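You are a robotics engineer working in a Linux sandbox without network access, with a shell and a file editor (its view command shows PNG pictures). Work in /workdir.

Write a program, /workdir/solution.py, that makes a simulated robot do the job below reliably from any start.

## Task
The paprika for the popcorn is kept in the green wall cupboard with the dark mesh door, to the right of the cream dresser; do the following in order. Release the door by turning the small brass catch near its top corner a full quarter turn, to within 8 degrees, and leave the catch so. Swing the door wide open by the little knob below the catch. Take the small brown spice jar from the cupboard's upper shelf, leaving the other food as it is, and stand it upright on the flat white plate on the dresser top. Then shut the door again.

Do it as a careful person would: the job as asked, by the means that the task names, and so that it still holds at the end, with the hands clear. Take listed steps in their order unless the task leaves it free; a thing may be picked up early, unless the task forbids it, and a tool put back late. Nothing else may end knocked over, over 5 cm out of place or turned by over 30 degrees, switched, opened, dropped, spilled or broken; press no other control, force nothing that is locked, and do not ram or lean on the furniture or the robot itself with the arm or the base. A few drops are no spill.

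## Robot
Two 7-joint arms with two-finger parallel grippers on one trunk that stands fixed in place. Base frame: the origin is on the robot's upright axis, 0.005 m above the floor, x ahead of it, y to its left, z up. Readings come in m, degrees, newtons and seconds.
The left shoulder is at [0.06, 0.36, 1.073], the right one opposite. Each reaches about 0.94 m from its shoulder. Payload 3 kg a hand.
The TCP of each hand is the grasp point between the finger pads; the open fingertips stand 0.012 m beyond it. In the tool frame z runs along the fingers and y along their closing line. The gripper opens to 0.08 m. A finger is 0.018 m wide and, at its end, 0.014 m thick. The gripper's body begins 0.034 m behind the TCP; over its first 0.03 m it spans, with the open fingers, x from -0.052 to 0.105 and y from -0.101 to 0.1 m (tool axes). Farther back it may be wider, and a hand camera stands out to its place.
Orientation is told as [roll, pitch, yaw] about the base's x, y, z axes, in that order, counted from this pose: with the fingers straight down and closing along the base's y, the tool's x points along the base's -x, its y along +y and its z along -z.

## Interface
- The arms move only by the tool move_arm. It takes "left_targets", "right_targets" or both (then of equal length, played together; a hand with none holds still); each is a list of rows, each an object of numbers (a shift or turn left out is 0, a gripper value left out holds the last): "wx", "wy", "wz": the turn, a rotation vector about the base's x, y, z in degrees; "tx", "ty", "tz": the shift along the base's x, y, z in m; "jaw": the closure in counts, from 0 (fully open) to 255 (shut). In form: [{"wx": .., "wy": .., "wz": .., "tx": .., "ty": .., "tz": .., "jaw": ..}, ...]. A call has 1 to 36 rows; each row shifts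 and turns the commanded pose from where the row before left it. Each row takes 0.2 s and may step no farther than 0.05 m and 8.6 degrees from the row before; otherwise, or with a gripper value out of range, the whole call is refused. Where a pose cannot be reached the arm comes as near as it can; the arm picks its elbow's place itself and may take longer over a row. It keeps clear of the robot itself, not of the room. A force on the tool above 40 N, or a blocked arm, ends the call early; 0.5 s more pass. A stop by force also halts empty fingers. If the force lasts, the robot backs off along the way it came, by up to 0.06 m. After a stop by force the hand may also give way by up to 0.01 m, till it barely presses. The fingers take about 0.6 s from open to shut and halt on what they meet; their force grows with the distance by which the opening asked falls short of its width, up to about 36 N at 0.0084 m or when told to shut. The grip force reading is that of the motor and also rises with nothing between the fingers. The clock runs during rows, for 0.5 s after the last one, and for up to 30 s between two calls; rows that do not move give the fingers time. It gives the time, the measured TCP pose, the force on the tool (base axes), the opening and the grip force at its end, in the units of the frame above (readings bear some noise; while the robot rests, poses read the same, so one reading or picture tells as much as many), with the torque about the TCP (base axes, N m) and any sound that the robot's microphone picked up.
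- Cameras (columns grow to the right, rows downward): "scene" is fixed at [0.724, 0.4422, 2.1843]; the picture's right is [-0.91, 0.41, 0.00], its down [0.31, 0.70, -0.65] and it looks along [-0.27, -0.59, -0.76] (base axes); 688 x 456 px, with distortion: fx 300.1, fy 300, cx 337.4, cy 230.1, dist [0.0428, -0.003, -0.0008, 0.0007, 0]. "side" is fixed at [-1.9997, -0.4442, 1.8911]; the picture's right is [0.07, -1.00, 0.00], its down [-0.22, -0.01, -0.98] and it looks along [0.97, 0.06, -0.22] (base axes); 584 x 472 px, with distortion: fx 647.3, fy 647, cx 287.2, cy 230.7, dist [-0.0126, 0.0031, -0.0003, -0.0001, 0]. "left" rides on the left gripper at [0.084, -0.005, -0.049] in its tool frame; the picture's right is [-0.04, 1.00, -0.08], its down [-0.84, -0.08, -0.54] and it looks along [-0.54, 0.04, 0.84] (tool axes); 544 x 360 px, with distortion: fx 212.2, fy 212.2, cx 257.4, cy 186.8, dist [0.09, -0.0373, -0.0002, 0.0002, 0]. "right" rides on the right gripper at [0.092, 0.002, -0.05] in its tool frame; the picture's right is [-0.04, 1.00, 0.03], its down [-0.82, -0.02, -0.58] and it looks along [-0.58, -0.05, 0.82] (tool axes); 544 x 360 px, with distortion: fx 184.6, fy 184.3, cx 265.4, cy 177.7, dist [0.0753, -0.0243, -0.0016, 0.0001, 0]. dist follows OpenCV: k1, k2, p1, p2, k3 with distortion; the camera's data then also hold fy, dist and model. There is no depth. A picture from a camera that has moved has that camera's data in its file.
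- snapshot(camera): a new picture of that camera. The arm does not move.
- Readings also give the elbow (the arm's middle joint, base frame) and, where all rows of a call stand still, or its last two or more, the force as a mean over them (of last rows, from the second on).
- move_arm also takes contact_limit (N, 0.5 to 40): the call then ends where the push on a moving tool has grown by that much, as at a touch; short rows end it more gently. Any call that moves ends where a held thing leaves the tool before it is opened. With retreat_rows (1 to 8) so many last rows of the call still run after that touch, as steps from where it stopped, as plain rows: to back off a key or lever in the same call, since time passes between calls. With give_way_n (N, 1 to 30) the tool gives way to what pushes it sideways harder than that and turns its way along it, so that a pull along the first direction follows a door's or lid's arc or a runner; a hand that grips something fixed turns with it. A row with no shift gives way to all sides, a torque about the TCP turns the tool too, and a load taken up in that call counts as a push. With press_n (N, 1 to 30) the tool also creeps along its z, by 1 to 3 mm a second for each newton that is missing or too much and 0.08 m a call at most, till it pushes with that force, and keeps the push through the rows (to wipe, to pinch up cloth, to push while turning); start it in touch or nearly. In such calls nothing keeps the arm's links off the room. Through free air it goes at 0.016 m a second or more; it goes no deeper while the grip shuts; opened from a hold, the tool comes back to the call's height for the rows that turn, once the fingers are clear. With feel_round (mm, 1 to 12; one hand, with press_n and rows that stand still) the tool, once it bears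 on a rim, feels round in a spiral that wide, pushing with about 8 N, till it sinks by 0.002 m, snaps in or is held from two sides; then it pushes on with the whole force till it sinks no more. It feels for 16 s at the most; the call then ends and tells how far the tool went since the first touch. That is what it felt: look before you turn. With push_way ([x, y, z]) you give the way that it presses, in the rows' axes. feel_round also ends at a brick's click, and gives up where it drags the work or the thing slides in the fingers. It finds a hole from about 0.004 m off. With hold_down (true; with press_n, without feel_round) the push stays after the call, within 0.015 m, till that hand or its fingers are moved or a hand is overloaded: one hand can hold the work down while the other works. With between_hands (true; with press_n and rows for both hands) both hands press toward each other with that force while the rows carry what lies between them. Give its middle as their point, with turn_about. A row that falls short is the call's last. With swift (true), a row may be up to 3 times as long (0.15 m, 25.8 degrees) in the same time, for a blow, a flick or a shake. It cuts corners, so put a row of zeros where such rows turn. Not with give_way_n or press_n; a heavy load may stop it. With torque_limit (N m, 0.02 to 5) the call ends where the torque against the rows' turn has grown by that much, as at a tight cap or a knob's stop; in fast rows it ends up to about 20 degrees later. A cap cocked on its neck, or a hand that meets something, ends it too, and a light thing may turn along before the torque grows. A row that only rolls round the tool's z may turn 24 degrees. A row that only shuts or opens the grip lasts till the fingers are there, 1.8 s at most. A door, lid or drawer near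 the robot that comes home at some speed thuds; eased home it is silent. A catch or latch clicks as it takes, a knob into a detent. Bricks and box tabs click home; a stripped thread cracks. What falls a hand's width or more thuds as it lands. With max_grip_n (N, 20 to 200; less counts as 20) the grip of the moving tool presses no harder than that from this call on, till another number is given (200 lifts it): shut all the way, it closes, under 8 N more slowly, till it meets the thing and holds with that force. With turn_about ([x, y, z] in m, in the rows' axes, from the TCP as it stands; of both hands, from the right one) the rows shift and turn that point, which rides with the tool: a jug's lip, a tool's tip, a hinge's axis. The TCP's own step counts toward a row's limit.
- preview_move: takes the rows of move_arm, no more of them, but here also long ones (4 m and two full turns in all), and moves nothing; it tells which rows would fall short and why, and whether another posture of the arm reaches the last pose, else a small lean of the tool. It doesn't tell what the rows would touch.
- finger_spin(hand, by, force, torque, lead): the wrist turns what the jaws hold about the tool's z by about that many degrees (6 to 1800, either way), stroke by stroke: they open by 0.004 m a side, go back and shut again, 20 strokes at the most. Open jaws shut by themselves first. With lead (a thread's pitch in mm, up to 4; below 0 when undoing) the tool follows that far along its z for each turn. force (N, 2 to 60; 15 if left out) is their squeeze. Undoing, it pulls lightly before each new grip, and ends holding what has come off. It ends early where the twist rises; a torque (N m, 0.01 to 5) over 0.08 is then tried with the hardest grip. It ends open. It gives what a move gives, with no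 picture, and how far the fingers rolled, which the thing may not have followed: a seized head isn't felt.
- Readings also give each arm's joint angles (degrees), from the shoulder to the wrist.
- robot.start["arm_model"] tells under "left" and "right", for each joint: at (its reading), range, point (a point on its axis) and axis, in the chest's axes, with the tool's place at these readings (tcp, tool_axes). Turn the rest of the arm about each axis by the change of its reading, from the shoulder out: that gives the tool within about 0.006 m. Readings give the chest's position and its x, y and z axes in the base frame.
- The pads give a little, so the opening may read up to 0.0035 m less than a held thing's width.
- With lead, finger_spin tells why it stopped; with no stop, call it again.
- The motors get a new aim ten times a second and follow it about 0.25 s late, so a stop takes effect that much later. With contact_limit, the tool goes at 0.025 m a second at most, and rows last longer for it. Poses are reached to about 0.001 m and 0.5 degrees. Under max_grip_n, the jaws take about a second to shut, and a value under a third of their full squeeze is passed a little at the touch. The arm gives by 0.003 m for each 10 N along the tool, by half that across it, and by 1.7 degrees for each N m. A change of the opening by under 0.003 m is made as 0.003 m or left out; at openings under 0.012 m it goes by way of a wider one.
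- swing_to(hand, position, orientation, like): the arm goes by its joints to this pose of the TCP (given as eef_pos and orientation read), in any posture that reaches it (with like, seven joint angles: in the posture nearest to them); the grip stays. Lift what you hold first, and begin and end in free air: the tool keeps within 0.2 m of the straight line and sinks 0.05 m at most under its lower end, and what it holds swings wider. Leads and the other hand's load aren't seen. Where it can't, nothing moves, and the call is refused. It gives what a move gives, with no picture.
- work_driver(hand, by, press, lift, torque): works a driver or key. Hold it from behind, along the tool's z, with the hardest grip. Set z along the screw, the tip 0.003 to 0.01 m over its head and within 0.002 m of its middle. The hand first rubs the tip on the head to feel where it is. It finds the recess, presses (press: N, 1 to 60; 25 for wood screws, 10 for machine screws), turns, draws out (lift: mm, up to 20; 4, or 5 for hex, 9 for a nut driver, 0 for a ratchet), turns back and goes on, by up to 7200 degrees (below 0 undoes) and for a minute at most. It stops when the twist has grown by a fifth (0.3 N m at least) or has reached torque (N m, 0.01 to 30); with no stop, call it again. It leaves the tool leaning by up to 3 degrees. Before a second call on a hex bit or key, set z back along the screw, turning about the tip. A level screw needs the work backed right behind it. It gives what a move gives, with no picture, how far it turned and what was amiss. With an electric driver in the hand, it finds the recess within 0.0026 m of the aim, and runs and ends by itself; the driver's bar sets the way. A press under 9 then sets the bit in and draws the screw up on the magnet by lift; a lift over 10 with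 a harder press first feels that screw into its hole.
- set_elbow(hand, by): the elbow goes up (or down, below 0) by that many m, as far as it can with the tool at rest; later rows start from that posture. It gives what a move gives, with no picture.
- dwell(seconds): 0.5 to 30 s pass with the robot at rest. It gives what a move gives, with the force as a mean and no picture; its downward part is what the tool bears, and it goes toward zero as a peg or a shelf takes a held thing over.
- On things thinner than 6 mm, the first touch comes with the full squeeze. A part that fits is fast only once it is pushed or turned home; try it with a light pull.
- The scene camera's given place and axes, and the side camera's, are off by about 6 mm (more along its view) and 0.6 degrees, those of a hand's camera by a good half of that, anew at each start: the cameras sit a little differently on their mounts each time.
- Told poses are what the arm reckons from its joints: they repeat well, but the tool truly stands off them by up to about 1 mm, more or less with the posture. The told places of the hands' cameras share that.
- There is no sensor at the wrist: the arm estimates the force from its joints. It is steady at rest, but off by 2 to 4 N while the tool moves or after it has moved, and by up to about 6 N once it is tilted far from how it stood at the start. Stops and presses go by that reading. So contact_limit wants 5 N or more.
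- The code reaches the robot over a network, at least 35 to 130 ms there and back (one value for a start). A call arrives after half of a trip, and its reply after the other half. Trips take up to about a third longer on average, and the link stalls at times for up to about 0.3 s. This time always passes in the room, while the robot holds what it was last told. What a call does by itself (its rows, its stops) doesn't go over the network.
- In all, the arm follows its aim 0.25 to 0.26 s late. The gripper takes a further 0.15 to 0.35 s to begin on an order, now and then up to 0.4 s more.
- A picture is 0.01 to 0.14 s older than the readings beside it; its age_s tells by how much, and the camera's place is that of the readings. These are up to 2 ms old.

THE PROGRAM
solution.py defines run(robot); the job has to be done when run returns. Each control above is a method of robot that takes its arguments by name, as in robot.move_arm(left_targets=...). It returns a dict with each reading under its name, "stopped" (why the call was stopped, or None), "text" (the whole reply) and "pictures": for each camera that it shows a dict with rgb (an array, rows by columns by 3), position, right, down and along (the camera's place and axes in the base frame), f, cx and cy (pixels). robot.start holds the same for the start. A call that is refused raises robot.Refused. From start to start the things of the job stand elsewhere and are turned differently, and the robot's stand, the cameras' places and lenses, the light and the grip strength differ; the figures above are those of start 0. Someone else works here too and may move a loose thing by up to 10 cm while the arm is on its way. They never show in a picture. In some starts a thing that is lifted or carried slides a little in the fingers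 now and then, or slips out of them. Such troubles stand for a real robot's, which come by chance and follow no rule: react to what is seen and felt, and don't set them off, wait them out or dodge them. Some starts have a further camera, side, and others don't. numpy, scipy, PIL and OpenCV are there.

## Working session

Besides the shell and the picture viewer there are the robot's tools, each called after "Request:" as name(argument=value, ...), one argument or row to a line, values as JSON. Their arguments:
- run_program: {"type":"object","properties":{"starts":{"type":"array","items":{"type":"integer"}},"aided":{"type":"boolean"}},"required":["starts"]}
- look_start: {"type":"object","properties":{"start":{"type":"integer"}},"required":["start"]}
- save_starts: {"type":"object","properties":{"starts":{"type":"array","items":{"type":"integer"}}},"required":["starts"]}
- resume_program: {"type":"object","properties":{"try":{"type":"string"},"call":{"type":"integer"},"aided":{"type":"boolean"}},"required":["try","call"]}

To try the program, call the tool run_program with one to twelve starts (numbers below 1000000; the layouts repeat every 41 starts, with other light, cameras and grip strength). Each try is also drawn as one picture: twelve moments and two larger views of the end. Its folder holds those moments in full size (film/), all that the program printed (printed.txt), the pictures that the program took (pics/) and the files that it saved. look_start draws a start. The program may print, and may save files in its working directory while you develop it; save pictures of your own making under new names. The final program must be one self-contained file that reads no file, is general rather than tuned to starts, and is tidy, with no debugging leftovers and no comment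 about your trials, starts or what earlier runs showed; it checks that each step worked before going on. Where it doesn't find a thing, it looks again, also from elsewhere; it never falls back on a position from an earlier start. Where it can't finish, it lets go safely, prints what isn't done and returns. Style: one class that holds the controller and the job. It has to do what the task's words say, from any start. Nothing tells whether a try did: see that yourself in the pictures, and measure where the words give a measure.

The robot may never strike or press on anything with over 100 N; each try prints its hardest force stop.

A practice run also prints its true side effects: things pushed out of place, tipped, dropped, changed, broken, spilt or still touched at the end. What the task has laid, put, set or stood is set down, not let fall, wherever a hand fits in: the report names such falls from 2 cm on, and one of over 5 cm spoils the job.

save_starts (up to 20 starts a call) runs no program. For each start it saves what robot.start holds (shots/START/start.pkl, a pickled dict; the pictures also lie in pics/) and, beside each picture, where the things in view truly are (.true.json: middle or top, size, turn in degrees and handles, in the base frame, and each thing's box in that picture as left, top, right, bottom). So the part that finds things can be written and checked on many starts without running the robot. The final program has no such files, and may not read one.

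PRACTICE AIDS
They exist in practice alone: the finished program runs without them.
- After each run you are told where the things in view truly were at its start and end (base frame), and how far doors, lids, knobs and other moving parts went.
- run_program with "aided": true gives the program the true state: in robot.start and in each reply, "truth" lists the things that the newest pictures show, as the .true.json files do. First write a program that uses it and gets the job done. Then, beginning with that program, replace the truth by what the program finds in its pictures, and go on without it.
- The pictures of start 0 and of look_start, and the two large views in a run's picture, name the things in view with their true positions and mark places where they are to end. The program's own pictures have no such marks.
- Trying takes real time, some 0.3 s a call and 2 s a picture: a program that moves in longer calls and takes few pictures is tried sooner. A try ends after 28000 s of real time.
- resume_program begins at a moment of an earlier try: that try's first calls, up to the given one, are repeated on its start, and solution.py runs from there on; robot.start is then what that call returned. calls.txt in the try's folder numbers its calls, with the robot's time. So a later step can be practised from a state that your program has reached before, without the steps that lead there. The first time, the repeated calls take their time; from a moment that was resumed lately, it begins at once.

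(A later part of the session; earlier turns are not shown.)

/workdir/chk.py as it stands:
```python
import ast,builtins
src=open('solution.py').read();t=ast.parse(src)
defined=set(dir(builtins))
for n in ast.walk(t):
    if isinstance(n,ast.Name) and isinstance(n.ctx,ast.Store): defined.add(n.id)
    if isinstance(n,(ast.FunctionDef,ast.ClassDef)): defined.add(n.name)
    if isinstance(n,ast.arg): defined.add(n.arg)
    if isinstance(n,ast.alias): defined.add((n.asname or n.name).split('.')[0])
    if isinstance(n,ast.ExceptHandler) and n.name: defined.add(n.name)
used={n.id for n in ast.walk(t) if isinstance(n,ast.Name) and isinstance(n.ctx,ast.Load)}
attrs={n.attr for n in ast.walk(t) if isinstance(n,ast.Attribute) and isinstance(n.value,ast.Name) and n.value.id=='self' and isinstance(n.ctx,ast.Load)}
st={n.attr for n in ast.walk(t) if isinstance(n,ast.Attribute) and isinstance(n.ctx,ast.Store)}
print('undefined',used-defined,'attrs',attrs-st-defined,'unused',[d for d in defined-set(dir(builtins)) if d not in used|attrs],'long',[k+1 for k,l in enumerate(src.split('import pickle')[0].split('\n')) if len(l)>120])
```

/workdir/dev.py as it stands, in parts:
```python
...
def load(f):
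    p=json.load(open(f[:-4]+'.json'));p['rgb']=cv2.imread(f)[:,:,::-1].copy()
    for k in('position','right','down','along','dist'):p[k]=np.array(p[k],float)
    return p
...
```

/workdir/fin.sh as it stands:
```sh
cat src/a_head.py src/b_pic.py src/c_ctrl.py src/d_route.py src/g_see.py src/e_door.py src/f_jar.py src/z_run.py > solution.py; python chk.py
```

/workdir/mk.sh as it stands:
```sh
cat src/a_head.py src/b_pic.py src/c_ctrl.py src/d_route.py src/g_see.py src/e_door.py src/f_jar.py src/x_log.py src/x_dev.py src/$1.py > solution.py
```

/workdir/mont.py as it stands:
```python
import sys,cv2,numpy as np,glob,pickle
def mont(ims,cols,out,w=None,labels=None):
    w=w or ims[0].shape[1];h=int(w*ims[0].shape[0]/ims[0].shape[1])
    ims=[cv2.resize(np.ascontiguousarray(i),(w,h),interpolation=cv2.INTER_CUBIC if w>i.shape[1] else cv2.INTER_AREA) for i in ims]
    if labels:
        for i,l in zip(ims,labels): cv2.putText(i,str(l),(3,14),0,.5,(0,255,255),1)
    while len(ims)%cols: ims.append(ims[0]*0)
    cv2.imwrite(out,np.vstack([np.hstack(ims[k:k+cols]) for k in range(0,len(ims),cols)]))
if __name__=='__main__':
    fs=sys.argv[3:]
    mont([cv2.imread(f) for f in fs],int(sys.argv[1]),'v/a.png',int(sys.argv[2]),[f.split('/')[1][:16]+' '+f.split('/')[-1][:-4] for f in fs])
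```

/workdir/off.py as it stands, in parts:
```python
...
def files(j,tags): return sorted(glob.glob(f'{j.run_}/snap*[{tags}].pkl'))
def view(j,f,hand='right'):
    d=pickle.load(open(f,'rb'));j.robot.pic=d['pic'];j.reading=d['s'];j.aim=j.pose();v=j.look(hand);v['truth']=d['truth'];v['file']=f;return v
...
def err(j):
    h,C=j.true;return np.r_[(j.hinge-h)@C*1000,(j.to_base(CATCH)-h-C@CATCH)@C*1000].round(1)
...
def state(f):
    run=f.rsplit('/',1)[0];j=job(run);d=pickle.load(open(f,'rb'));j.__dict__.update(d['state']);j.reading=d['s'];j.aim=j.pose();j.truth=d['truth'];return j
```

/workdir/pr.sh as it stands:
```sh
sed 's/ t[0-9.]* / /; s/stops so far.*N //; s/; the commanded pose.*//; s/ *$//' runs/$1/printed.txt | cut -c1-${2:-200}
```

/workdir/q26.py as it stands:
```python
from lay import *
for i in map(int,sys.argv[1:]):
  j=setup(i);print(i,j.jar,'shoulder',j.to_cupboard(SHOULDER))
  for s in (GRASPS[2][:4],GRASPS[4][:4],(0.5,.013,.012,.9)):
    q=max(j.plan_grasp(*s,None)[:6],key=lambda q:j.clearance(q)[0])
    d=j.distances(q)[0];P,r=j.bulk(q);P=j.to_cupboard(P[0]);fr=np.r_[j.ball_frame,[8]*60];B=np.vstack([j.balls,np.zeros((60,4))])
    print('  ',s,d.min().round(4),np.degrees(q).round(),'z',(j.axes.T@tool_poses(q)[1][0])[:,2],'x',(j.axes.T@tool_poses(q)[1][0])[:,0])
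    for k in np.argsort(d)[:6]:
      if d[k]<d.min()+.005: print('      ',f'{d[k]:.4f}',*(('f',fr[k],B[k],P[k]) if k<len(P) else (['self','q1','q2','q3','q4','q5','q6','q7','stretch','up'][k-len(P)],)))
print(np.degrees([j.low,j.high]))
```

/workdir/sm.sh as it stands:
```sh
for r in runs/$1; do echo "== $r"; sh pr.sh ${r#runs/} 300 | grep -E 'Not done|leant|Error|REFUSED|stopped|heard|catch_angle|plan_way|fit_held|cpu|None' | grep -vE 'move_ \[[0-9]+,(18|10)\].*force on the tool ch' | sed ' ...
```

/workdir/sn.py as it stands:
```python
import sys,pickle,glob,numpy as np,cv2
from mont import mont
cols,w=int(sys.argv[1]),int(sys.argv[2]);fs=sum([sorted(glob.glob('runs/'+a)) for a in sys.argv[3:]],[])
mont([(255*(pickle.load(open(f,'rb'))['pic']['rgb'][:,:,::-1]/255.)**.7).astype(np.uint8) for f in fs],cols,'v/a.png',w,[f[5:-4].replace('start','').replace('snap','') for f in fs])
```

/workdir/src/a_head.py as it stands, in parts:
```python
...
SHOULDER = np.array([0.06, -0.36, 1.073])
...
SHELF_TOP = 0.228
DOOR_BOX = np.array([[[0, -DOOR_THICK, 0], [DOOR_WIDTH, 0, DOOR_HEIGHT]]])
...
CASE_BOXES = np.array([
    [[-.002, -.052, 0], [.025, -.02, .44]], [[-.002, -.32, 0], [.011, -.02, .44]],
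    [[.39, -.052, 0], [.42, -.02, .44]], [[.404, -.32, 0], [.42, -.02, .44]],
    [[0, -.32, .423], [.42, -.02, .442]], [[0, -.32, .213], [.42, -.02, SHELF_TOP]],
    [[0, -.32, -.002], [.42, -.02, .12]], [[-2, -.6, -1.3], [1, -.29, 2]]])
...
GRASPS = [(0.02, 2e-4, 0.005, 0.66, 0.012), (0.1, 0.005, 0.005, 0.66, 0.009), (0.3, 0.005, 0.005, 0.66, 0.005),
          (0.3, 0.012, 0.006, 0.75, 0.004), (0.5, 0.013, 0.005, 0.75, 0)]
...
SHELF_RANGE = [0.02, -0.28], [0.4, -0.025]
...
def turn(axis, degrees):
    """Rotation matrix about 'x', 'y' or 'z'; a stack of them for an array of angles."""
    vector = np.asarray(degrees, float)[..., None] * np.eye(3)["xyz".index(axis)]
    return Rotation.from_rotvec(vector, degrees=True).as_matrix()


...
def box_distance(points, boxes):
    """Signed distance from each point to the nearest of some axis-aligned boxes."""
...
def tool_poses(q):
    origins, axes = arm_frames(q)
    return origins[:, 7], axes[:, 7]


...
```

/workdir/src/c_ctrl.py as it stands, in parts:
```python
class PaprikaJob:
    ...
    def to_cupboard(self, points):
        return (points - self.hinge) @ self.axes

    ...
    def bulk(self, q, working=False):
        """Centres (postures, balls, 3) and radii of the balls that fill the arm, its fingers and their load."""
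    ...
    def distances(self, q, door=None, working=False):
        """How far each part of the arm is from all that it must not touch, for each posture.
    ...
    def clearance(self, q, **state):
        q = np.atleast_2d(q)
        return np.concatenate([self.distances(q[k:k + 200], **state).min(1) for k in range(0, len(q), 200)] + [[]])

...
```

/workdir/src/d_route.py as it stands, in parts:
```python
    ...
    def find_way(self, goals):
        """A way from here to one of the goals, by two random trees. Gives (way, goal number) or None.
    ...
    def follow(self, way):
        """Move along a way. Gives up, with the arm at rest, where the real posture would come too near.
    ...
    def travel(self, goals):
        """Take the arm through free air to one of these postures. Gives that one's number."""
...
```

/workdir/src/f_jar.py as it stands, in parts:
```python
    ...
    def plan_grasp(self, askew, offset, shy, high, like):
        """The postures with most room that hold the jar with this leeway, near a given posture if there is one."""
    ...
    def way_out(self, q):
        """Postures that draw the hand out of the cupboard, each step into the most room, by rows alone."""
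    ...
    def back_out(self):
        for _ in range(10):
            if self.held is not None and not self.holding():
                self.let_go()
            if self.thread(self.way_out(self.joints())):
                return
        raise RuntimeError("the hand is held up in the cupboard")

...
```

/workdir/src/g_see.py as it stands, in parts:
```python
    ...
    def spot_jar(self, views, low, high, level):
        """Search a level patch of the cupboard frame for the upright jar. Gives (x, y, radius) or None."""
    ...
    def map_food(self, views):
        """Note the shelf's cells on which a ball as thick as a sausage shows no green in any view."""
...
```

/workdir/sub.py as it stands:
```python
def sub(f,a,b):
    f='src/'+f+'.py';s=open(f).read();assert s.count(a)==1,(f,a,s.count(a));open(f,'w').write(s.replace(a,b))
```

```bash
cd /workdir && export OMP_NUM_THREADS=1 OPENBLAS_NUM_THREADS=1 && (python q26.py 3 13 > o1.txt 2>&1 &  python q26.py 9 19 > o2.txt 2>&1; wait); cat o1.txt o2.txt | cut -c1-170
```

```text
3 [ 0.153 -0.25   0.021  0.078] shoulder [-0.24   0.473 -0.125]
   (0.3, 0.005, 0.005, 0.66) -0.0335 [ 152.  -68.   62.   50.  108.   55. -177.] z [ 0.345 -0.882 -0.321] x [-0.184 -0.399  0.898]
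       -0.0335 f 5 [0.    0.    0.01  0.049] [ 0.078 -0.033  0.243]
       -0.0328 f 2 [0.083 0.01  0.    0.056] [-0.029  0.269  0.019]
       -0.0310 f 3 [0.    0.    0.01  0.056] [-0.031  0.28   0.035]
       -0.0297 f 2 [ 0.062  0.008 -0.018  0.056] [-0.032  0.293  0.005]
       -0.0292 f 5 [ 0.     0.    -0.007  0.049] [ 0.094 -0.028  0.248]
   (0.5, 0.013, 0.005, 0.75) -0.0324 [ -83.   53.   82.   33.  -77.   52. -141.] z [ 0.458 -0.79  -0.408] x [-0.18  -0.532  0.828]
       -0.0324 f 5 [0.    0.    0.01  0.049] [ 0.028 -0.068  0.269]
       -0.0317 f 4 [ 0.     0.045 -0.18   0.048] [-0.038  0.081  0.175]
       -0.0315 f 5 [ 0.     0.    -0.007  0.049] [ 0.041 -0.058  0.265]
       -0.0304 f 4 [0.    0.083 0.    0.051] [ 0.101 -0.015  0.248]
       -0.0283 f 4 [ 0.012  0.07  -0.15   0.029] [0.001 0.069 0.173]
       -0.0278 f 4 [-0.012  0.07  -0.15   0.029] [-0.002  0.081  0.193]
   (0.5, 0.013, 0.012, 0.9) -0.0275 [ 154.  -69.   60.   52.  114.   59. -187.] z [ 0.434 -0.835 -0.339] x [-0.06  -0.402  0.914]
       -0.0275 f 5 [0.    0.    0.01  0.049] [ 0.077 -0.025  0.25 ]
       -0.0264 f 2 [0.083 0.01  0.    0.056] [-0.024  0.275  0.02 ]
       -0.0245 f 3 [0.    0.    0.01  0.056] [-0.025  0.286  0.036]
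       -0.0238 f 2 [ 0.062  0.008 -0.018  0.056] [-0.028  0.298  0.005]
       -0.0228 f 2 [0.083 0.062 0.    0.056] [-0.021  0.244 -0.022]
13 [ 0.055 -0.174  0.022  0.081] shoulder [-0.267  0.463 -0.134]
   (0.3, 0.005, 0.005, 0.66) -0.0073 [  -5.   67. -113.   60.   13.   55. -145.] z [-0.617 -0.787  0.007] x [ 0.24  -0.18   0.954]
       -0.0073 f 7 [-0.009  0.089 -0.046  0.013] [ 0.02  -0.082  0.3  ]
       -0.0070 f 4 [0.    0.055 0.    0.051] [0.16  0.012 0.183]
       -0.0050 f 5 [ 0.     0.    -0.025  0.049] [0.145 0.024 0.207]
       -0.0049 f 4 [0.    0.083 0.    0.051] [0.173 0.001 0.161]
       -0.0047 f 7 [ 0.    -0.082 -0.08   0.024] [ 0.172 -0.158  0.257]
       -0.0045 f 3 [0.    0.    0.062 0.056] [-0.025  0.363  0.071]
   (0.5, 0.013, 0.005, 0.75) -0.0058 [  -3.   66. -112.   63.   15.   50. -108.] z [-0.546 -0.838  0.003] x [-0.313  0.208  0.927]
       -0.0058 f 4 [0.    0.055 0.    0.051] [0.154 0.014 0.183]
       -0.0052 f 7 [ 0.009  0.089 -0.046  0.013] [ 0.021 -0.092  0.257]
       -0.0039 f 5 [ 0.     0.    -0.025  0.049] [0.138 0.025 0.206]
       -0.0029 f 3 [0.    0.    0.062 0.056] [-0.025  0.369  0.074]
       -0.0027 f 4 [0.    0.083 0.    0.051] [0.169 0.004 0.162]
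       -0.0018 f 7 [-0.041  0.011 -0.071  0.013] [ 0.111 -0.12   0.24 ]
   (0.5, 0.013, 0.012, 0.9) -0.0016 [  -2.   67. -113.   65.   15.   49. -108.] z [-0.535 -0.845  0.005] x [-0.313  0.204  0.927]
       -0.0016 f 4 [0.    0.055 0.    0.051] [0.156 0.021 0.185]
       -0.0006 f 7 [ 0.009  0.089 -0.046  0.013] [ 0.024 -0.086  0.26 ]
       0.0017 f 3 [0.    0.    0.062 0.056] [-0.022  0.376  0.073]
       0.0022 f 4 [0.    0.083 0.    0.051] [0.171 0.011 0.163]
       0.0024 f 5 [ 0.     0.    -0.025  0.049] [0.139 0.031 0.208]
       0.0026 f 7 [-0.041  0.011 -0.071  0.013] [ 0.114 -0.114  0.242]
[[-164.  -99. -164.    6. -164.  -33. -209.]
 [ 164.   99.  164.  174.  164.  179.  119.]]
9 [ 0.15  -0.244  0.019  0.072] shoulder [-0.255  0.431 -0.118]
   (0.3, 0.005, 0.005, 0.66) -0.0139 [ -12.   72. -124.   62.  105.   63. -175.] z [ 0.296 -0.874 -0.386] x [-0.191 -0.45   0.872]
       -0.0139 f 5 [0.    0.    0.01  0.049] [ 0.082 -0.024  0.263]
       -0.0121 f 2 [ 0.062  0.008 -0.018  0.056] [-0.014  0.29   0.002]
       -0.0118 f 2 [ 0.041  0.005 -0.037  0.056] [-0.021  0.312 -0.013]
       -0.0105 f 2 [0.083 0.01  0.    0.056] [-0.006  0.267  0.017]
       -0.0100 f 5 [ 0.     0.    -0.007  0.049] [ 0.099 -0.02   0.267]
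       -0.0099 f 2 [ 0.067  0.051 -0.019  0.056] [-0.014  0.26  -0.029]
   (0.5, 0.013, 0.005, 0.75) -0.0123 [ -12.   72. -125.   62.  100.   62. -160.] z [ 0.225 -0.898 -0.377] x [-0.402 -0.438  0.804]
       -0.0123 f 5 [0.    0.    0.01  0.049] [ 0.085 -0.02   0.265]
       -0.0109 f 2 [ 0.062  0.008 -0.018  0.056] [-0.013  0.291  0.002]
       -0.0106 f 2 [ 0.041  0.005 -0.037  0.056] [-0.02   0.313 -0.013]
       -0.0095 f 5 [ 0.     0.    -0.007  0.049] [ 0.102 -0.017  0.267]
       -0.0091 f 2 [0.083 0.01  0.    0.056] [-0.005  0.269  0.017]
       -0.0089 f 2 [ 0.067  0.051 -0.019  0.056] [-0.013  0.261 -0.029]
   (0.5, 0.013, 0.012, 0.9) -0.0085 [ -11.   73. -126.   63.   99.   63. -158.] z [ 0.198 -0.902 -0.384] x [-0.413 -0.432  0.802]
       -0.0085 f 5 [0.    0.    0.01  0.049] [ 0.089 -0.012  0.268]
       -0.0069 f 2 [ 0.062  0.008 -0.018  0.056] [-0.009  0.294 -0.   ]
       -0.0066 f 2 [ 0.041  0.005 -0.037  0.056] [-0.018  0.316 -0.016]
       -0.0058 f 5 [ 0.     0.    -0.007  0.049] [ 0.106 -0.009  0.27 ]
       -0.0053 f 2 [ 0.067  0.051 -0.019  0.056] [-0.01   0.263 -0.03 ]
       -0.0050 f 2 [ 0.051  0.039 -0.037  0.056] [-0.021  0.287 -0.036]
19 [ 0.041 -0.117  0.02   0.074] shoulder [-0.203  0.46  -0.133]
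   (0.3, 0.005, 0.005, 0.66) 0.0026 [ -11.   54. -104.   52.    4.   86. -107.] z [-0.763 -0.53  -0.369] x [-0.471  0.066  0.88 ]
       0.0026 f 7 [ 0.009  0.089 -0.046  0.013] [ 0.039 -0.019  0.266]
       0.0026 f 8 [0. 0. 0. 0.] [ 0.021 -0.082  0.254]
       0.0033 f 1 [ 0.    -0.18   0.     0.059] [-0.06   0.434 -0.027]
       0.0035 f 4 [0.    0.083 0.    0.051] [0.228 0.034 0.234]
       0.0036 f 5 [ 0.088 -0.07   0.     0.045] [ 0.152 -0.047  0.318]
   (0.5, 0.013, 0.005, 0.75) 0.008 [  -7.   52. -103.   57.   -2.   79.  -94.] z [-0.756 -0.586 -0.291] x [-0.511  0.25   0.822]
       0.0080 f 8 [0. 0. 0. 0.] [ 0.024 -0.087  0.262]
       0.0089 f 4 [0.    0.083 0.    0.051] [0.218 0.04  0.231]
       0.0095 f 7 [ 0.009  0.089 -0.046  0.013] [ 0.043 -0.024  0.262]
       0.0099 f 5 [ 0.088 -0.07   0.     0.045] [ 0.153 -0.042  0.324]
       0.0099 f 1 [ 0.    -0.18   0.     0.059] [-0.062  0.445 -0.022]
       0.0100 f 7 [ 0.09   0.008 -0.065  0.019] [ 0.049 -0.055  0.373]
   (0.5, 0.013, 0.012, 0.9) 0.0147 [  -6.   54. -107.   59.    2.   78.  -96.] z [-0.737 -0.608 -0.294] x [-0.522  0.236  0.82 ]
       0.0147 f 5 [ 0.088 -0.07   0.     0.045] [ 0.155 -0.034  0.328]
       0.0148 f 7 [ 0.009  0.089 -0.046  0.013] [ 0.045 -0.019  0.265]
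       0.0149 f 1 [ 0.    -0.18   0.     0.059] [-0.059  0.447 -0.027]
       0.0159 f 7 [ 0.09   0.008 -0.065  0.019] [ 0.052 -0.05   0.377]
       0.0159 f 4 [0.    0.083 0.    0.051] [0.222 0.047 0.235]
       0.0171 f 8 [0. 0. 0. 0.] [ 0.029 -0.083  0.266]
[[-164.  -99. -164.    6. -164.  -33. -209.]
 [ 164.   99.  164.  174.  164.  179.  119.]]
```

```bash
cd /workdir && export OMP_NUM_THREADS=1 OPENBLAS_NUM_THREADS=1 && ls runs/041_start39/ | tr '\n' ' '; cat > q36.py <<'E'
from off import *
np.set_printoptions(precision=3,suppress=True,linewidth=200)
f=sorted(glob.glob('runs/041_start39/snap*S.pkl'))[-1]
j=state(f);vs=[view(j,f) for f in files(j,'S')];jar=j.spot_jar(vs,*SHELF_RANGE,SHELF_TOP);j.jar=np.r_[jar,3.7*jar[2]];j.map_food(vs);print(j.jar,j.door,'shoulder',j.to_cupboard(SHOULDER))
for s in (GRASPS[2][:4],GRASPS[4][:4],(0.5,.013,.008,.85),(0.5,.013,.012,.9)):
    q=max(j.plan_grasp(*s,None)[:6],key=lambda q:j.clearance(q)[0])
    d=j.distances(q)[0];P,r=j.bulk(q);P=j.to_cupboard(P[0]);fr=np.r_[j.ball_frame,[8]*60];B=np.vstack([j.balls,np.zeros((60,4))])
    print('  ',s,d.min().round(4),j.clearance(j.way_out(q)).min().round(4),np.degrees(q).round(),'z',(j.axes.T@tool_poses(q)[1][0])[:,2],'x',(j.axes.T@tool_poses(q)[1][0])[:,0])
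    for k in np.argsort(d)[:7]:
      if d[k]<d.min()+.005: print('      ',f'{d[k]:.4f}',*(('f',fr[k],B[k],P[k]) if k<len(P) else (['self','q1','q2','q3','q4','q5','q6','q7','stretch','up'][k-len(P)],)))
E
python q36.py; python sn.py 2 640 '041_start39/snap*S.pkl'
```

```text
calls.txt film film.png log.pkl pics printed.txt snap00V.pkl snap01V.pkl snap02C.pkl snap03C.pkl snap04A.pkl snap05A.pkl snap06S.pkl snap07S.pkl snap08A.pkl snap09A.pkl snap10W.pkl solution.py [ 0.046 -0.151  0.022  0.08 ] 105 shoulder [-0.212  0.418 -0.121]
   (0.3, 0.005, 0.005, 0.66) -0.0039 -0.0039 [  7.  47. -99.  76. -31.  67. -91.] z [-0.785 -0.618 -0.044] x [-0.219  0.21   0.953]
       -0.0039 f 1 [ 0.    -0.18   0.     0.059] [-0.081  0.438  0.001]
       -0.0039 f 7 [ 0.009  0.089 -0.046  0.013] [ 0.036 -0.054  0.265]
       -0.0011 f 4 [0.    0.055 0.    0.051] [0.178 0.03  0.21 ]
       -0.0003 f 7 [-0.041  0.011 -0.055  0.013] [ 0.099 -0.118  0.241]
       0.0005 f 1 [ 0.    -0.15   0.002  0.059] [-0.103  0.437 -0.019]
   (0.5, 0.013, 0.005, 0.75) 0.0008 0.0008 [  11.   48. -103.   81.  -32.   57.  -85.] z [-0.717 -0.697  0.014] x [-0.261  0.286  0.922]
       0.0008 f 7 [ 0.009  0.089 -0.046  0.013] [ 0.029 -0.065  0.261]
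       0.0016 f 8 [0. 0. 0. 0.] [ 0.021 -0.129  0.272]
       0.0018 f 8 [0. 0. 0. 0.] [ 0.022 -0.131  0.267]
       0.0032 f 4 [0.    0.055 0.    0.051] [0.157 0.034 0.206]
       0.0038 f 1 [ 0.    -0.18   0.     0.059] [-0.082  0.446  0.   ]
   (0.5, 0.013, 0.008, 0.85) 0.0013 0.0013 [  10.   49. -102.   79.  -30.   60.  -85.] z [-0.739 -0.673  0.004] x [-0.266  0.297  0.917]
       0.0013 f 7 [ 0.009  0.089 -0.046  0.013] [ 0.036 -0.06   0.26 ]
       0.0019 f 1 [ 0.    -0.18   0.     0.059] [-0.078  0.444 -0.003]
       0.0033 f 4 [0.    0.055 0.    0.051] [0.168 0.034 0.207]
       0.0038 f 8 [0. 0. 0. 0.] [ 0.027 -0.126  0.266]
       0.0053 f 1 [ 0.    -0.15   0.002  0.059] [-0.101  0.441 -0.022]
       0.0059 f 7 [-0.009  0.089 -0.046  0.013] [ 0.041 -0.065  0.244]
   (0.5, 0.013, 0.012, 0.9) 0.0031 0.0031 [   9.   52. -105.   79.  -24.   59.  -89.] z [-0.733 -0.68  -0.013] x [-0.277  0.281  0.919]
       0.0031 f 7 [ 0.009  0.089 -0.046  0.013] [ 0.039 -0.057  0.261]
       0.0036 f 1 [ 0.    -0.18   0.     0.059] [-0.073  0.444 -0.01 ]
       0.0048 f 4 [0.    0.055 0.    0.051] [0.174 0.035 0.206]
       0.0063 f 8 [0. 0. 0. 0.] [ 0.03  -0.123  0.266]
       0.0067 f 1 [ 0.    -0.15   0.002  0.059] [-0.096  0.441 -0.028]
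       0.0070 f 4 [0.    0.083 0.    0.051] [0.181 0.028 0.18 ]
       0.0071 f 7 [-0.009  0.089 -0.046  0.013] [ 0.044 -0.062  0.245]
```

View /workdir/v/a.png

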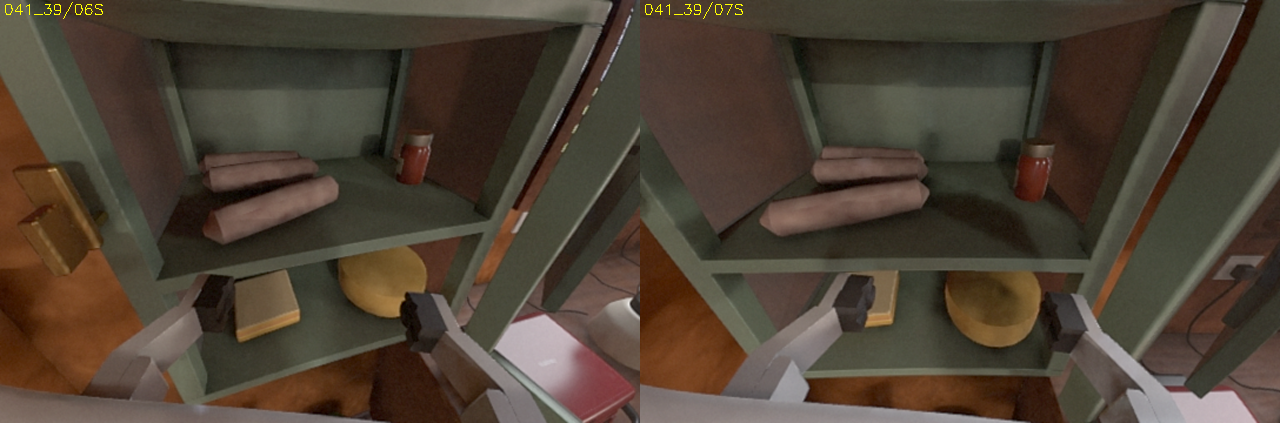

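```bash
cd /workdir && export OMP_NUM_THREADS=1 OPENBLAS_NUM_THREADS=1 && python - <<'E'
from sub import sub
sub('a_head','''(0.3, 0.012, 0.006, 0.75, 0.004), (0.5, 0.013, 0.005, 0.75, 0)]''','''(0.3, 0.012, 0.006, 0.75, 0.004), (0.5, 0.013, 0.005, 0.75, 0.003), (0.5, 0.016, 0.007, 0.8, 0)]''')
sub('f_jar','best, most = None, 0.0','best, most = None, -0.001')
sub('f_jar','''        q = q[np.argsort(-self.clearance(q))]
''','''        q = q[(np.abs(q[:, None, :3] - self.dead_ends).max(2) > 1).all(1)]
        q = q[np.argsort(-self.clearance(q))]
''')
sub('f_jar','grasp[0] + 0.001 * sweep','grasp[0] + 0.002 * sweep')
sub('c_ctrl','''        self.held = None       ''','''        self.dead_ends = np.zeros((0, 3))  # the shoulder's angles in grasps that no way led to
        self.held = None       ''')
sub('f_jar','''        """Get onto a way: straight across where there is room, else at its outer end. Gives the rest of it."""''','''        """Get onto a way: straight across where there is room, else at its outer end. Gives its rest, or None."""''')
sub('f_jar','''        self.back_out()
        self.travel(way[:1])
        return way
''','''        self.back_out()
        try:
            self.travel(way[:1])
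        except RuntimeError:
            self.dead_ends = np.vstack([self.dead_ends, way[-1, :3]])
            return None
        return way
''')
sub('f_jar','''            self.grasp, (positions, _)''','''            if way is None:
                return False
            self.grasp, (positions, _)''')
sub('d_route','''        for _ in range(12):
            found = len(goals) and self.find_way(goals)
            if found and self.follow(found[0]):
''','''        for _ in range(12):
            found = len(goals) and next(filter(None, (self.find_way(goals) for _ in range(4))), None)
            if not found:
                break
            if self.follow(found[0]):
''')
E
sh fin.sh; sh mk.sh x_t6
```

```text
undefined set() attrs set() unused ['_', '__init__', 'run'] long []
```

Request:
run_program(
  starts=[39,33,36],
  aided=true,
)

```text
start 39: the program ran to its end; ended at 391 s after 162 calls; force stops 0; side effects: none; picture: runs/053_start39/film.png
truly, at the start (base frame, m): meat safe catch middle [0.655, -0.781, 1.494], turned to -0.0 degrees (shut 0.0, open 90.0); meat safe door middle [0.459, -0.798, 1.414], turned to 0.0 degrees (shut 0.0, open 105.0); spice jar middle [0.306, -0.937, 1.462], turned 46.0 degrees; enamel plate middle [0.698, 0.096, 0.864], turned -1.0 degrees; cheese wheel middle [0.351, -0.905, 1.248], turned 137.0 degrees; grater crank middle [0.728, 0.476, 0.942], turned to 0.0 degrees (shut 0.0, open 360.0); sandwich press lid middle [-0.067, -0.77, 0.937], turned to -0.0 degrees (shut 0.0, open 100.0)
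truly, at the end (base frame, m): meat safe catch middle [0.67, -0.782, 1.509], turned to 90.0 degrees (shut 0.0, open 90.0); meat safe door middle [0.459, -0.798, 1.414], turned to -0.0 degrees (shut 0.0, open 105.0); spice jar middle [0.691, 0.096, 0.898], turned 168.0 degrees; enamel plate middle [0.698, 0.096, 0.864], turned -1.0 degrees; dry salami middle [0.536, -0.877, 1.444], turned -162.0 degrees; ham sandwich middle [0.571, -0.916, 1.227]; grater crank middle [0.728, 0.476, 0.942], turned to 0.0 degrees (shut 0.0, open 360.0); dry salami middle [0.546, -0.978, 1.444], turned 179.0 degrees; napkin ring drawer middle [0.959, -0.526, 1.31], slid to 0.0 (shut 0.0, open 0.122); tea ball drawer middle [0.957, -0.638, 1.31], slid to 0.0 (shut 0.0, open 0.122); cheese wheel middle [0.351, -0.905, 1.248], turned 137.0 degrees
truly, parts that move: meat safe catch turns from 0 (shut) to 90 (open) degrees: -0 at the start, -0 to 90 on the way, 90 at the end; meat safe door turns from 0 (shut) to 105 (open) degrees: 0 at the start, 0 to 105 on the way, -0 at the end; grater crank turns from 0 (shut) to 360 (open) degrees: 0 at the start, 0 to 0 on the way, 0 at the end; sandwich press lid turns from 0 (shut) to 100 (open) degrees: -0 at the start, -0 to -0 on the way, -0 at the end; tea ball drawer slides from 0 (shut) to 122 (open) mm: 0 at the start, 0 to 0 on the way, 0 at the end; napkin ring drawer slides from 0 (shut) to 122 (open) mm: 0 at the start, 0 to 0 on the way, 0 at the end; calendar weekday dial turns from 0 (shut) to 270 (open) degrees: 84 at the start, 84 to 84 on the way, 84 at the end; calendar month dial turns from 0 (shut) to 308 (open) degrees: 291.1 at the start, 291.1 to 291.1 on the way, 291.1 at the end

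start 33: the program ran to its end; ended at 320 s after 142 calls; force stops 0; side effects: none; picture: runs/053_start33/film.png
truly, at the start (base frame, m): meat safe catch middle [0.525, -0.835, 1.49], turned to -0.0 degrees (shut 0.0, open 90.0); meat safe door middle [0.328, -0.834, 1.41], turned to 0.0 degrees (shut 0.0, open 105.0); spice jar middle [0.427, -0.883, 1.456], turned 43.0 degrees; enamel plate middle [0.646, 0.035, 0.86], turned -6.0 degrees; cheese wheel middle [0.26, -1.021, 1.245], turned 169.0 degrees; grater crank middle [0.71, 0.41, 0.938], turned to 0.0 degrees (shut 0.0, open 360.0); lard pot middle [0.967, 0.426, 1.428], turned -96.0 degrees; ham sandwich middle [0.428, -0.962, 1.223]; lard pot lid middle [0.967, 0.426, 1.443], turned -96.0 degrees; dry salami middle [0.43, -0.952, 1.439], turned 167.0 degrees
truly, at the end (base frame, m): meat safe catch middle [0.54, -0.837, 1.506], turned to 90.0 degrees (shut 0.0, open 90.0); meat safe door middle [0.328, -0.834, 1.41], turned to -0.0 degrees (shut 0.0, open 105.0); spice jar middle [0.646, 0.036, 0.892], turned 116.0 degrees; enamel plate middle [0.646, 0.035, 0.86], turned -6.0 degrees; dry salami middle [0.43, -0.952, 1.439], turned 167.0 degrees; grater crank middle [0.71, 0.41, 0.938], turned to 0.0 degrees (shut 0.0, open 360.0); dry salami middle [0.397, -1.021, 1.439], turned 173.0 degrees; ham sandwich middle [0.428, -0.962, 1.223]; lard pot middle [0.967, 0.426, 1.428], turned -96.0 degrees; lard pot lid middle [0.967, 0.426, 1.443], turned -96.0 degrees; tea ball drawer middle [0.838, -0.72, 1.306], slid to 0.0 (shut 0.0, open 0.122); napkin ring drawer middle [0.851, -0.608, 1.306], slid to 0.0 (shut 0.0, open 0.122)
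truly, parts that move: meat safe catch turns from 0 (shut) to 90 (open) degrees: -0 at the start, -0 to 90 on the way, 90 at the end; meat safe door turns from 0 (shut) to 105 (open) degrees: 0 at the start, 0 to 100.7 on the way, -0 at the end; grater crank turns from 0 (shut) to 360 (open) degrees: 0 at the start, 0 to 0 on the way, 0 at the end; dial scale pan slides from 0 (shut) to 30 (open) mm: 0 at the start, 0 to 0 on the way, 0 at the end; egg cup drawer slides from 0 (shut) to 122 (open) mm: 0 at the start, 0 to 0 on the way, 0 at the end; cake candle drawer slides from 0 (shut) to 122 (open) mm: 0 at the start, 0 to 0 on the way, 0 at the end; napkin ring drawer slides from 0 (shut) to 122 (open) mm: 0 at the start, 0 to 0 on the way, 0 at the end; tea ball drawer slides from 0 (shut) to 122 (open) mm: 0 at the start, 0 to 0 on the way, 0 at the end

start 36: the program ran to its end; ended at 376 s after 147 calls; force stops 0; side effects: none; picture: runs/053_start36/film.png
truly, at the start (base frame, m): meat safe catch middle [0.659, -0.767, 1.499], turned to -0.0 degrees (shut 0.0, open 90.0); meat safe door middle [0.462, -0.782, 1.419], turned to 0.0 degrees (shut 0.0, open 105.0); spice jar middle [0.325, -0.903, 1.467], turned -22.0 degrees; enamel plate middle [0.682, 0.054, 0.869], turned 175.0 degrees; dial scale pan middle [0.786, -0.463, 1.057], slid to 0.0 (shut 0.0, open 0.03); enamel mug middle [0.903, -0.303, 1.439], turned 171.0 degrees; grater crank middle [0.74, 0.489, 0.947], turned to 0.0 degrees (shut 0.0, open 360.0); napkin ring drawer middle [0.964, -0.514, 1.315], slid to 0.0 (shut 0.0, open 0.122); dial scale middle [0.787, -0.463, 0.939], turned -92.0 degrees; toothpick drawer middle [0.975, -0.175, 1.315], slid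 to 0.0 (shut 0.0, open 0.122)
truly, at the end (base frame, m): meat safe catch middle [0.674, -0.768, 1.514], turned to 90.0 degrees (shut 0.0, open 90.0); meat safe door middle [0.462, -0.782, 1.419], turned to -0.0 degrees (shut 0.0, open 105.0); spice jar middle [0.675, 0.049, 0.903], turned 77.0 degrees; enamel plate middle [0.68, 0.055, 0.869], turned 175.0 degrees; dry salami middle [0.569, -0.869, 1.448], turned -176.0 degrees; grater crank middle [0.74, 0.489, 0.947], turned to 0.0 degrees (shut 0.0, open 360.0); ham sandwich middle [0.573, -0.902, 1.232]; dry salami middle [0.547, -0.963, 1.448], turned 178.0 degrees; napkin ring drawer middle [0.964, -0.514, 1.315], slid to 0.0 (shut 0.0, open 0.122); enamel mug middle [0.903, -0.303, 1.439], turned 171.0 degrees; tea ball drawer middle [0.961, -0.627, 1.315], slid to 0.0 (shut 0.0, open 0.122)
truly, parts that move: meat safe catch turns from 0 (shut) to 90 (open) degrees: -0 at the start, -0 to 90 on the way, 90 at the end; meat safe door turns from 0 (shut) to 105 (open) degrees: 0 at the start, 0 to 105 on the way, -0 at the end; dial scale pan slides from 0 (shut) to 30 (open) mm: 0 at the start, 0 to 0 on the way, 0 at the end; grater crank turns from 0 (shut) to 360 (open) degrees: 0 at the start, 0 to 0 on the way, 0 at the end; napkin ring drawer slides from 0 (shut) to 122 (open) mm: 0 at the start, 0 to 0 on the way, 0 at the end; toothpick drawer slides from 0 (shut) to 122 (open) mm: 0 at the start, 0 to 0 on the way, 0 at the end; tea ball drawer slides from 0 (shut) to 122 (open) mm: 0 at the start, 0 to 0 on the way, 0 at the end; calendar weekday dial turns from 0 (shut) to 270 (open) degrees: 2.7 at the start, 2.7 to 2.7 on the way, 2.7 at the end
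```

```bash
cd /workdir && sh sm.sh '053*'; sh pr.sh 053_start39 170 | grep -n "spot_jar" | head -3; sh pr.sh 053_start39 150 | sed 's/ p\[[^]]*\]//; s/ T\[[^]]*\]//; s/\[90.0, 105.0\]//' | awk '/spot_jar/{c++} c==1' | head -90
```

```text
== runs/053_start33
ca [-1. 0.93];ca [89. 0.88];pw 0.0181 [ 0.9595 -0.02 -0.2808];pw 0.0181 [ 0.9595 -0.02 -0.2809];pw 0.0182 [ 0.9586 -0.02 -0.2839];pw 0.0178 [ 0.9586 -0.02 -0.284 ];fit_held_jar 0.61 foot [-0.0038 -0.0004 -0.0006] swing 3; 94 move_ [36,5] F[-1.9,-4,1.1] g0.0391 [90.0, 100.7] stopped in row 36 force;ca [86. 0.8];cpu 45.23368671;
== runs/053_start36
ca [0. 0.94];ca [88. 0.9];pw 0.0073 [ 0.9448 -0.3 -0.1319];pw 0.0079 [ 0.9449 -0.3 -0.131 ];pw 0.0091 [ 0.9451 -0.3 -0.1293];pw 0.0091 [ 0.9451 -0.3 -0.1295];fit_held_jar 0.70 foot [ 0.0015 0.0074 -0.0041] swing 9; 108 move_ [36,5] F[2.2,0.6,0.6] g0.0444 [90.0, 105.0] stopped in row 26 force;ca [88. 0.87];cpu 39.398244948;
== runs/053_start39
ca [-2. 0.93];ca [88. 0.88];pw 0.0016 [ 0.9253 -0.3785 -0.022 ];pw 0.0024 [ 0.9213 -0.3888 0.0072];pw 0.0001 [ 0.9217 -0.3875 0.0199];pw 0.0022 [ 0.9209 -0.3896 0.0114]; 94 move_ [1,12] F[-0.4,1.7,-0.8] g0.0452 [90.0, 105.0] the right upper arm leant on something, up to 21 N;At 237 s: the right upper arm leant on something, up to 21 N; 95 move_ [2,12] F[-1.3,-0.1,-1.1] g0.0452 [90.0, 104.9] the right upper arm leant on something, up to 19 N;At 239 s: the right upper arm leant on something, up to 19 N;fit_held_jar 0.59 foot [ 0.0005 0.0015 -0.0035] swing 3; 113 move_ [36,5] F[0.5,0.1,1.4] g0.0429 [90.0, 104.9] stopped in row 26 force;ca [84. 0.85];cpu 41.83588003;
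70:spot_jar [ 0.044  -0.1537  0.0212]
142:spot_jar [0.4044 0.8874 0.0217]
spot_jar [ 0.044  -0.1537  0.0212]
plan_way_in 0.0016 [ 0.9253 -0.3785 -0.022 ]
find_way 8.7
  60 move_ [32] q[-77,-68,58,101,0,5,-123] F[2.4,0.3,-1.1] g0.0796 
  61 move_ [16] q[-56,-40,29,110,0,3,-135] F[0.8,2.2,-1.1] g0.0796 
  62 move_ [16] q[-15,-37,14,110,-3,4,-162] F[1.5,-0.6,-1.7] g0.0796 
  63 move_ [19] q[17,-23,19,127,14,8,-162] F[2.4,-0.3,-0.6] g0.0796 
  64 move_ [24] q[30,2,30,137,18,36,-140] F[-0.8,1.6,2.1] g0.0796 
  65 move_ [15] q[34,17,2,137,-38,22,-91] F[-0.1,-1.4,-2.4] g0.0796 
  66 move_ [15] q[52,18,12,129,-28,89,-93] F[-0.7,-1.1,-1.1] g0.0796 
  67 move_ [15] q[41,20,7,138,0,82,-119] F[-1.4,0.3,-1.2] g0.0796 
  68 move_ [15] q[39,39,-31,149,-26,67,-86] F[-1.3,0.2,-0.2] g0.0796 
  69 set_e [-0.06194111465647744] q[65,54,-46,150,-3,61,-107] F[-2,-0.3,-0.4] g0.0796 
  70 move_ [16] q[84,33,-34,134,-6,42,-113] F[0.2,-0.3,-0.7] g0.0796 
  71 move_ [15] q[90,8,-17,149,6,26,-128] F[0.4,-0.4,-1.3] g0.0796 
  72 move_ [14] q[96,-3,-18,144,24,49,-168] F[-2.6,0.8,-0.7] g0.0796 
  73 move_ [14] q[88,16,-32,128,40,93,-157] F[-0.6,0.4,-0.3] g0.0796 
  74 move_ [20] q[98,18,-55,130,34,61,-118] F[-0.9,0.4,-0.6] g0.0796 
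  75 move_ [13] q[100,22,-68,124,-2,80,-108] F[-0.4,-0.2,0.9] g0.0796 
  76 set_e [-0.007447021416053352] q[102,24,-70,124,0,80,-109] F[-0.9,-0.2,0.6] g0.0796 
  77 move_ [15] q[109,32,-107,119,0,69,-84] F[-2.2,-0.6,-1.1] g0.0796 
  78 move_ [14] q[87,51,-131,97,-4,66,-55] F[-0.8,-1.4,-1.9] g0.0796 
  79 set_e [-0.016743298397089875] q[83,54,-131,97,2,66,-59] F[0.1,-1.1,-0.8] g0.0796 
  80 move_ [8] q[64,54,-124,94,-17,68,-71] F[-0.5,-0.7,-1.1] g0.0796 
  81 move_ [8] q[42,55,-117,91,-33,71,-87] F[1.6,1.8,2.2] g0.0796 
true jar [ 0.0476 -0.1536  0.2683] [-0.0846 -0.048   0.2054] 0
fit_jar [ 0.0476 -0.1521  0.0217  0.7495]
plan_way_in 0.0024 [ 0.9213 -0.3888  0.0072]
  83 move_ [3,12] q[38,54,-116,91,-34,66,-84] F[-0.1,1.8,2.1] g0.0796 
  84 set_e [-0.009573590635765013] q[37,56,-117,91,-31,65,-86] F[-0.6,-0.5,-1.4] g0.0796 
  85 move_ [3,12] q[33,54,-115,91,-31,62,-85] F[0.5,-0.4,0.0] g0.0796 
  86 move_ [3,12] q[26,52,-112,88,-30,60,-85] F[-1.3,1.8,1.3] g0.0796 
true jar [ 0.0476 -0.1536  0.2683] [-0.0472 -0.0007  0.1007] 0
fit_jar [ 0.0457 -0.1502  0.0217  0.7598]
plan_way_in 0.0001 [ 0.9217 -0.3875  0.0199]
  88 move_ [2,12] q[21,52,-110,85,-31,60,-85] F[-0.4,-1.3,1.7] g0.0796 
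true jar [ 0.0476 -0.1536  0.2683] [-0.0428  0.0047  0.0678] 0
fit_jar [ 0.048  -0.1512  0.0217  0.7629]
plan_way_in 0.0022 [ 0.9209 -0.3896  0.0114]
  90 move_ [1,12] q[18,51,-108,84,-31,58,-85] F[0.8,1.6,0.6] g0.0796 
  91 move_ [1,12] q[17,50,-107,84,-31,57,-85] F[-1,0.4,0.7] g0.0796 
  92 move_ [2,12] q[12,48,-104,82,-31,56,-86] F[3.7,4.5,3.5] g0.0796 
  93 move_ [3] q[11,48,-104,82,-31,56,-86] F[-0.7,0.6,3.3] g0.0452 
  94 move_ [1,12] q[10,48,-103,80,-31,56,-86] F[-0.4,1.7,-0.8] g0.0452  the right upper arm leant
At 237 s: the right upper arm leant on something, up to 21 N
  95 move_ [2,12] q[15,50,-107,83,-30,58,-87] F[-1.3,-0.1,-1.1] g0.0452 [90.0, 104.9] the right upper arm 
At 239 s: the right upper arm leant on something, up to 19 N
  96 move_ [2,12] q[20,51,-109,84,-31,60,-86] F[-0.4,-0.4,0.0] g0.0452 [90.0, 104.9]
  97 move_ [5,12] q[32,55,-115,90,-32,64,-86] F[0.8,0.3,-1.6] g0.0429 [90.0, 104.9]
  98 move_ [3,12] q[36,57,-118,91,-31,67,-87] F[-0.8,-0.8,-1.8] g0.0429 [90.0, 104.9]
  99 move_ [3,12] q[40,59,-120,91,-31,70,-88] F[0,-1.3,0.7] g0.0429 [90.0, 104.9]
spot_plate 0.87 [0.6928 0.0932 0.858 ]
spot_plate 0.77 [0.7064 0.0968 0.8576]
find_way 1.1
  102 move_ [12] q[64,66,-106,86,-25,59,-86] F[1.3,1,-0.5] g0.0429 [90.0, 104.9]
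  103 move_ [11] q[84,66,-98,77,-20,56,-88] F[-1.3,-0.3,-2.9] g0.0429 [90.0, 104.9]
  104 move_ [11] q[98,86,-82,91,-19,30,-66] F[0,1.7,-1.5] g0.0429 [90.0, 104.9]
  105 set_e [0.018462038056852644] q[97,83,-79,91,-26,32,-62] F[-0.4,0.3,-2.8] g0.0429 [90.0, 104.9]
spot_plate 0.90 [0.691  0.0945 0.8607]
spot_plate 0.82 [0.7075 0.0972 0.8576]
true jar [ 0.4107  0.8849 -0.2037] [-0.0185  0.0005  0.0036] 2
fit_held_jar 0.59 foot [ 0.0005  0.0015 -0.0035] swing 3
  109 move_ [3] q[97,86,-78,90,-26,32,-58] F[3,0,-3.2] g0.0429 [90.0, 104.9]
  110 move_ [3,8] q[96,86,-75,88,-30,34,-54] F[0.5,0,-2.9] g0.0429 [90.0, 104.9]
spot_plate 0.78 [0.697  0.0916 0.8591]
spot_plate 0.77 [0.7093 0.0965 0.8548]
  113 move_ [36,5] q[94,86,-72,86,-34,36,-51] F[0.5,0.1,1.4] g0.0429 [90.0, 104.9] stopped in row 26 (right
spot_plate 0.88 [0.6903 0.0938 0.86  ]
spot_plate 0.77 [0.7071 0.0964 0.8563]
  116 move_ [3] q[94,86,-72,86,-34,36,-51] F[0.6,0.1,2.2] g0.08 [90.0, 104.9]
  117 move_ [8] q[104,80,-72,94,-35,39,-52] F[2.1,0,-2.1] g0.08 [90.0, 104.9]
fit_jar [0.4044 0.8874 0.0217 0.7666]
```

```bash
cd /workdir && export OMP_NUM_THREADS=1 OPENBLAS_NUM_THREADS=1 && cat > q37.py <<'E'
from off import *
np.set_printoptions(precision=4,suppress=True,linewidth=200)
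run=sys.argv[1];j=state(sorted(glob.glob(run+'/snap*J.pkl'))[-1]);print(err(j),j.door)
L=pickle.load(open(run+'/log.pkl','rb'))
for n,k,a in L:
    if float(sys.argv[2])<a['time_s']<float(sys.argv[3]):
        q=np.radians(a['right_joint angles']);j.reading=a;P,r=j.bulk(q);out=[]
        for h,C in((j.hinge,j.axes),j.true):
            l=(P[0]-h)@C@turn('z',105);d=box_distance(l,DOOR_BOX)-r;b=d.argmin();out+=[d[b].round(4)]
        dc=box_distance(j.to_cupboard(P[0]),CASE_BOXES)-r
        print(a['time_s'],n[:5],*out,j.ball_frame[b],l[b],'case',dc.min().round(4),a['right_joint angles'][:4],a['right_eef_pos'])
E
python q37.py runs/053_start39 226 243
```

```text
[-0.8  1.7 -0.3 -0.7 -0.1 -0.3] 105
228.7 move_ 0.0278 0.0294 7 [-0.0169 -0.0569  0.2744] case 0.0162 [20.6, 51.9, -109.6, 85.1] [0.3475, -0.8793, 1.4994]
230.8 move_ 0.0227 0.0246 1 [ 0.4712 -0.0203 -0.0268] case 0.0142 [18.4, 51.1, -108.2, 84.3] [0.3427, -0.8945, 1.4962]
232.1 move_ 0.0176 0.0197 1 [ 0.4669 -0.0416 -0.0051] case 0.0105 [16.6, 49.9, -106.8, 83.8] [0.3372, -0.91, 1.4921]
234.2 move_ 0.0052 0.0073 1 [ 0.455  -0.0386 -0.0015] case -0.0003 [11.6, 48.4, -103.7, 82.1] [0.3178, -0.9396, 1.4827]
236.0 move_ 0.0045 0.0066 1 [ 0.4543 -0.0383 -0.0013] case 0.0007 [11.3, 48.3, -103.7, 82.1] [0.3149, -0.9417, 1.4831]
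237.0 move_ 0.0021 0.0042 1 [ 0.4523 -0.037   0.0001] case 0.001 [10.4, 47.7, -103.2, 80.1] [0.3171, -0.9408, 1.4915]
239.4 move_ 0.0152 0.0173 1 [ 0.464  -0.0425 -0.006 ] case 0.0085 [15.4, 50.3, -106.7, 82.7] [0.3344, -0.9108, 1.4945]
241.1 move_ 0.0257 0.0275 1 [ 0.4741 -0.0203 -0.0272] case 0.0151 [19.8, 51.3, -109.0, 84.5] [0.3465, -0.8843, 1.4998]
```

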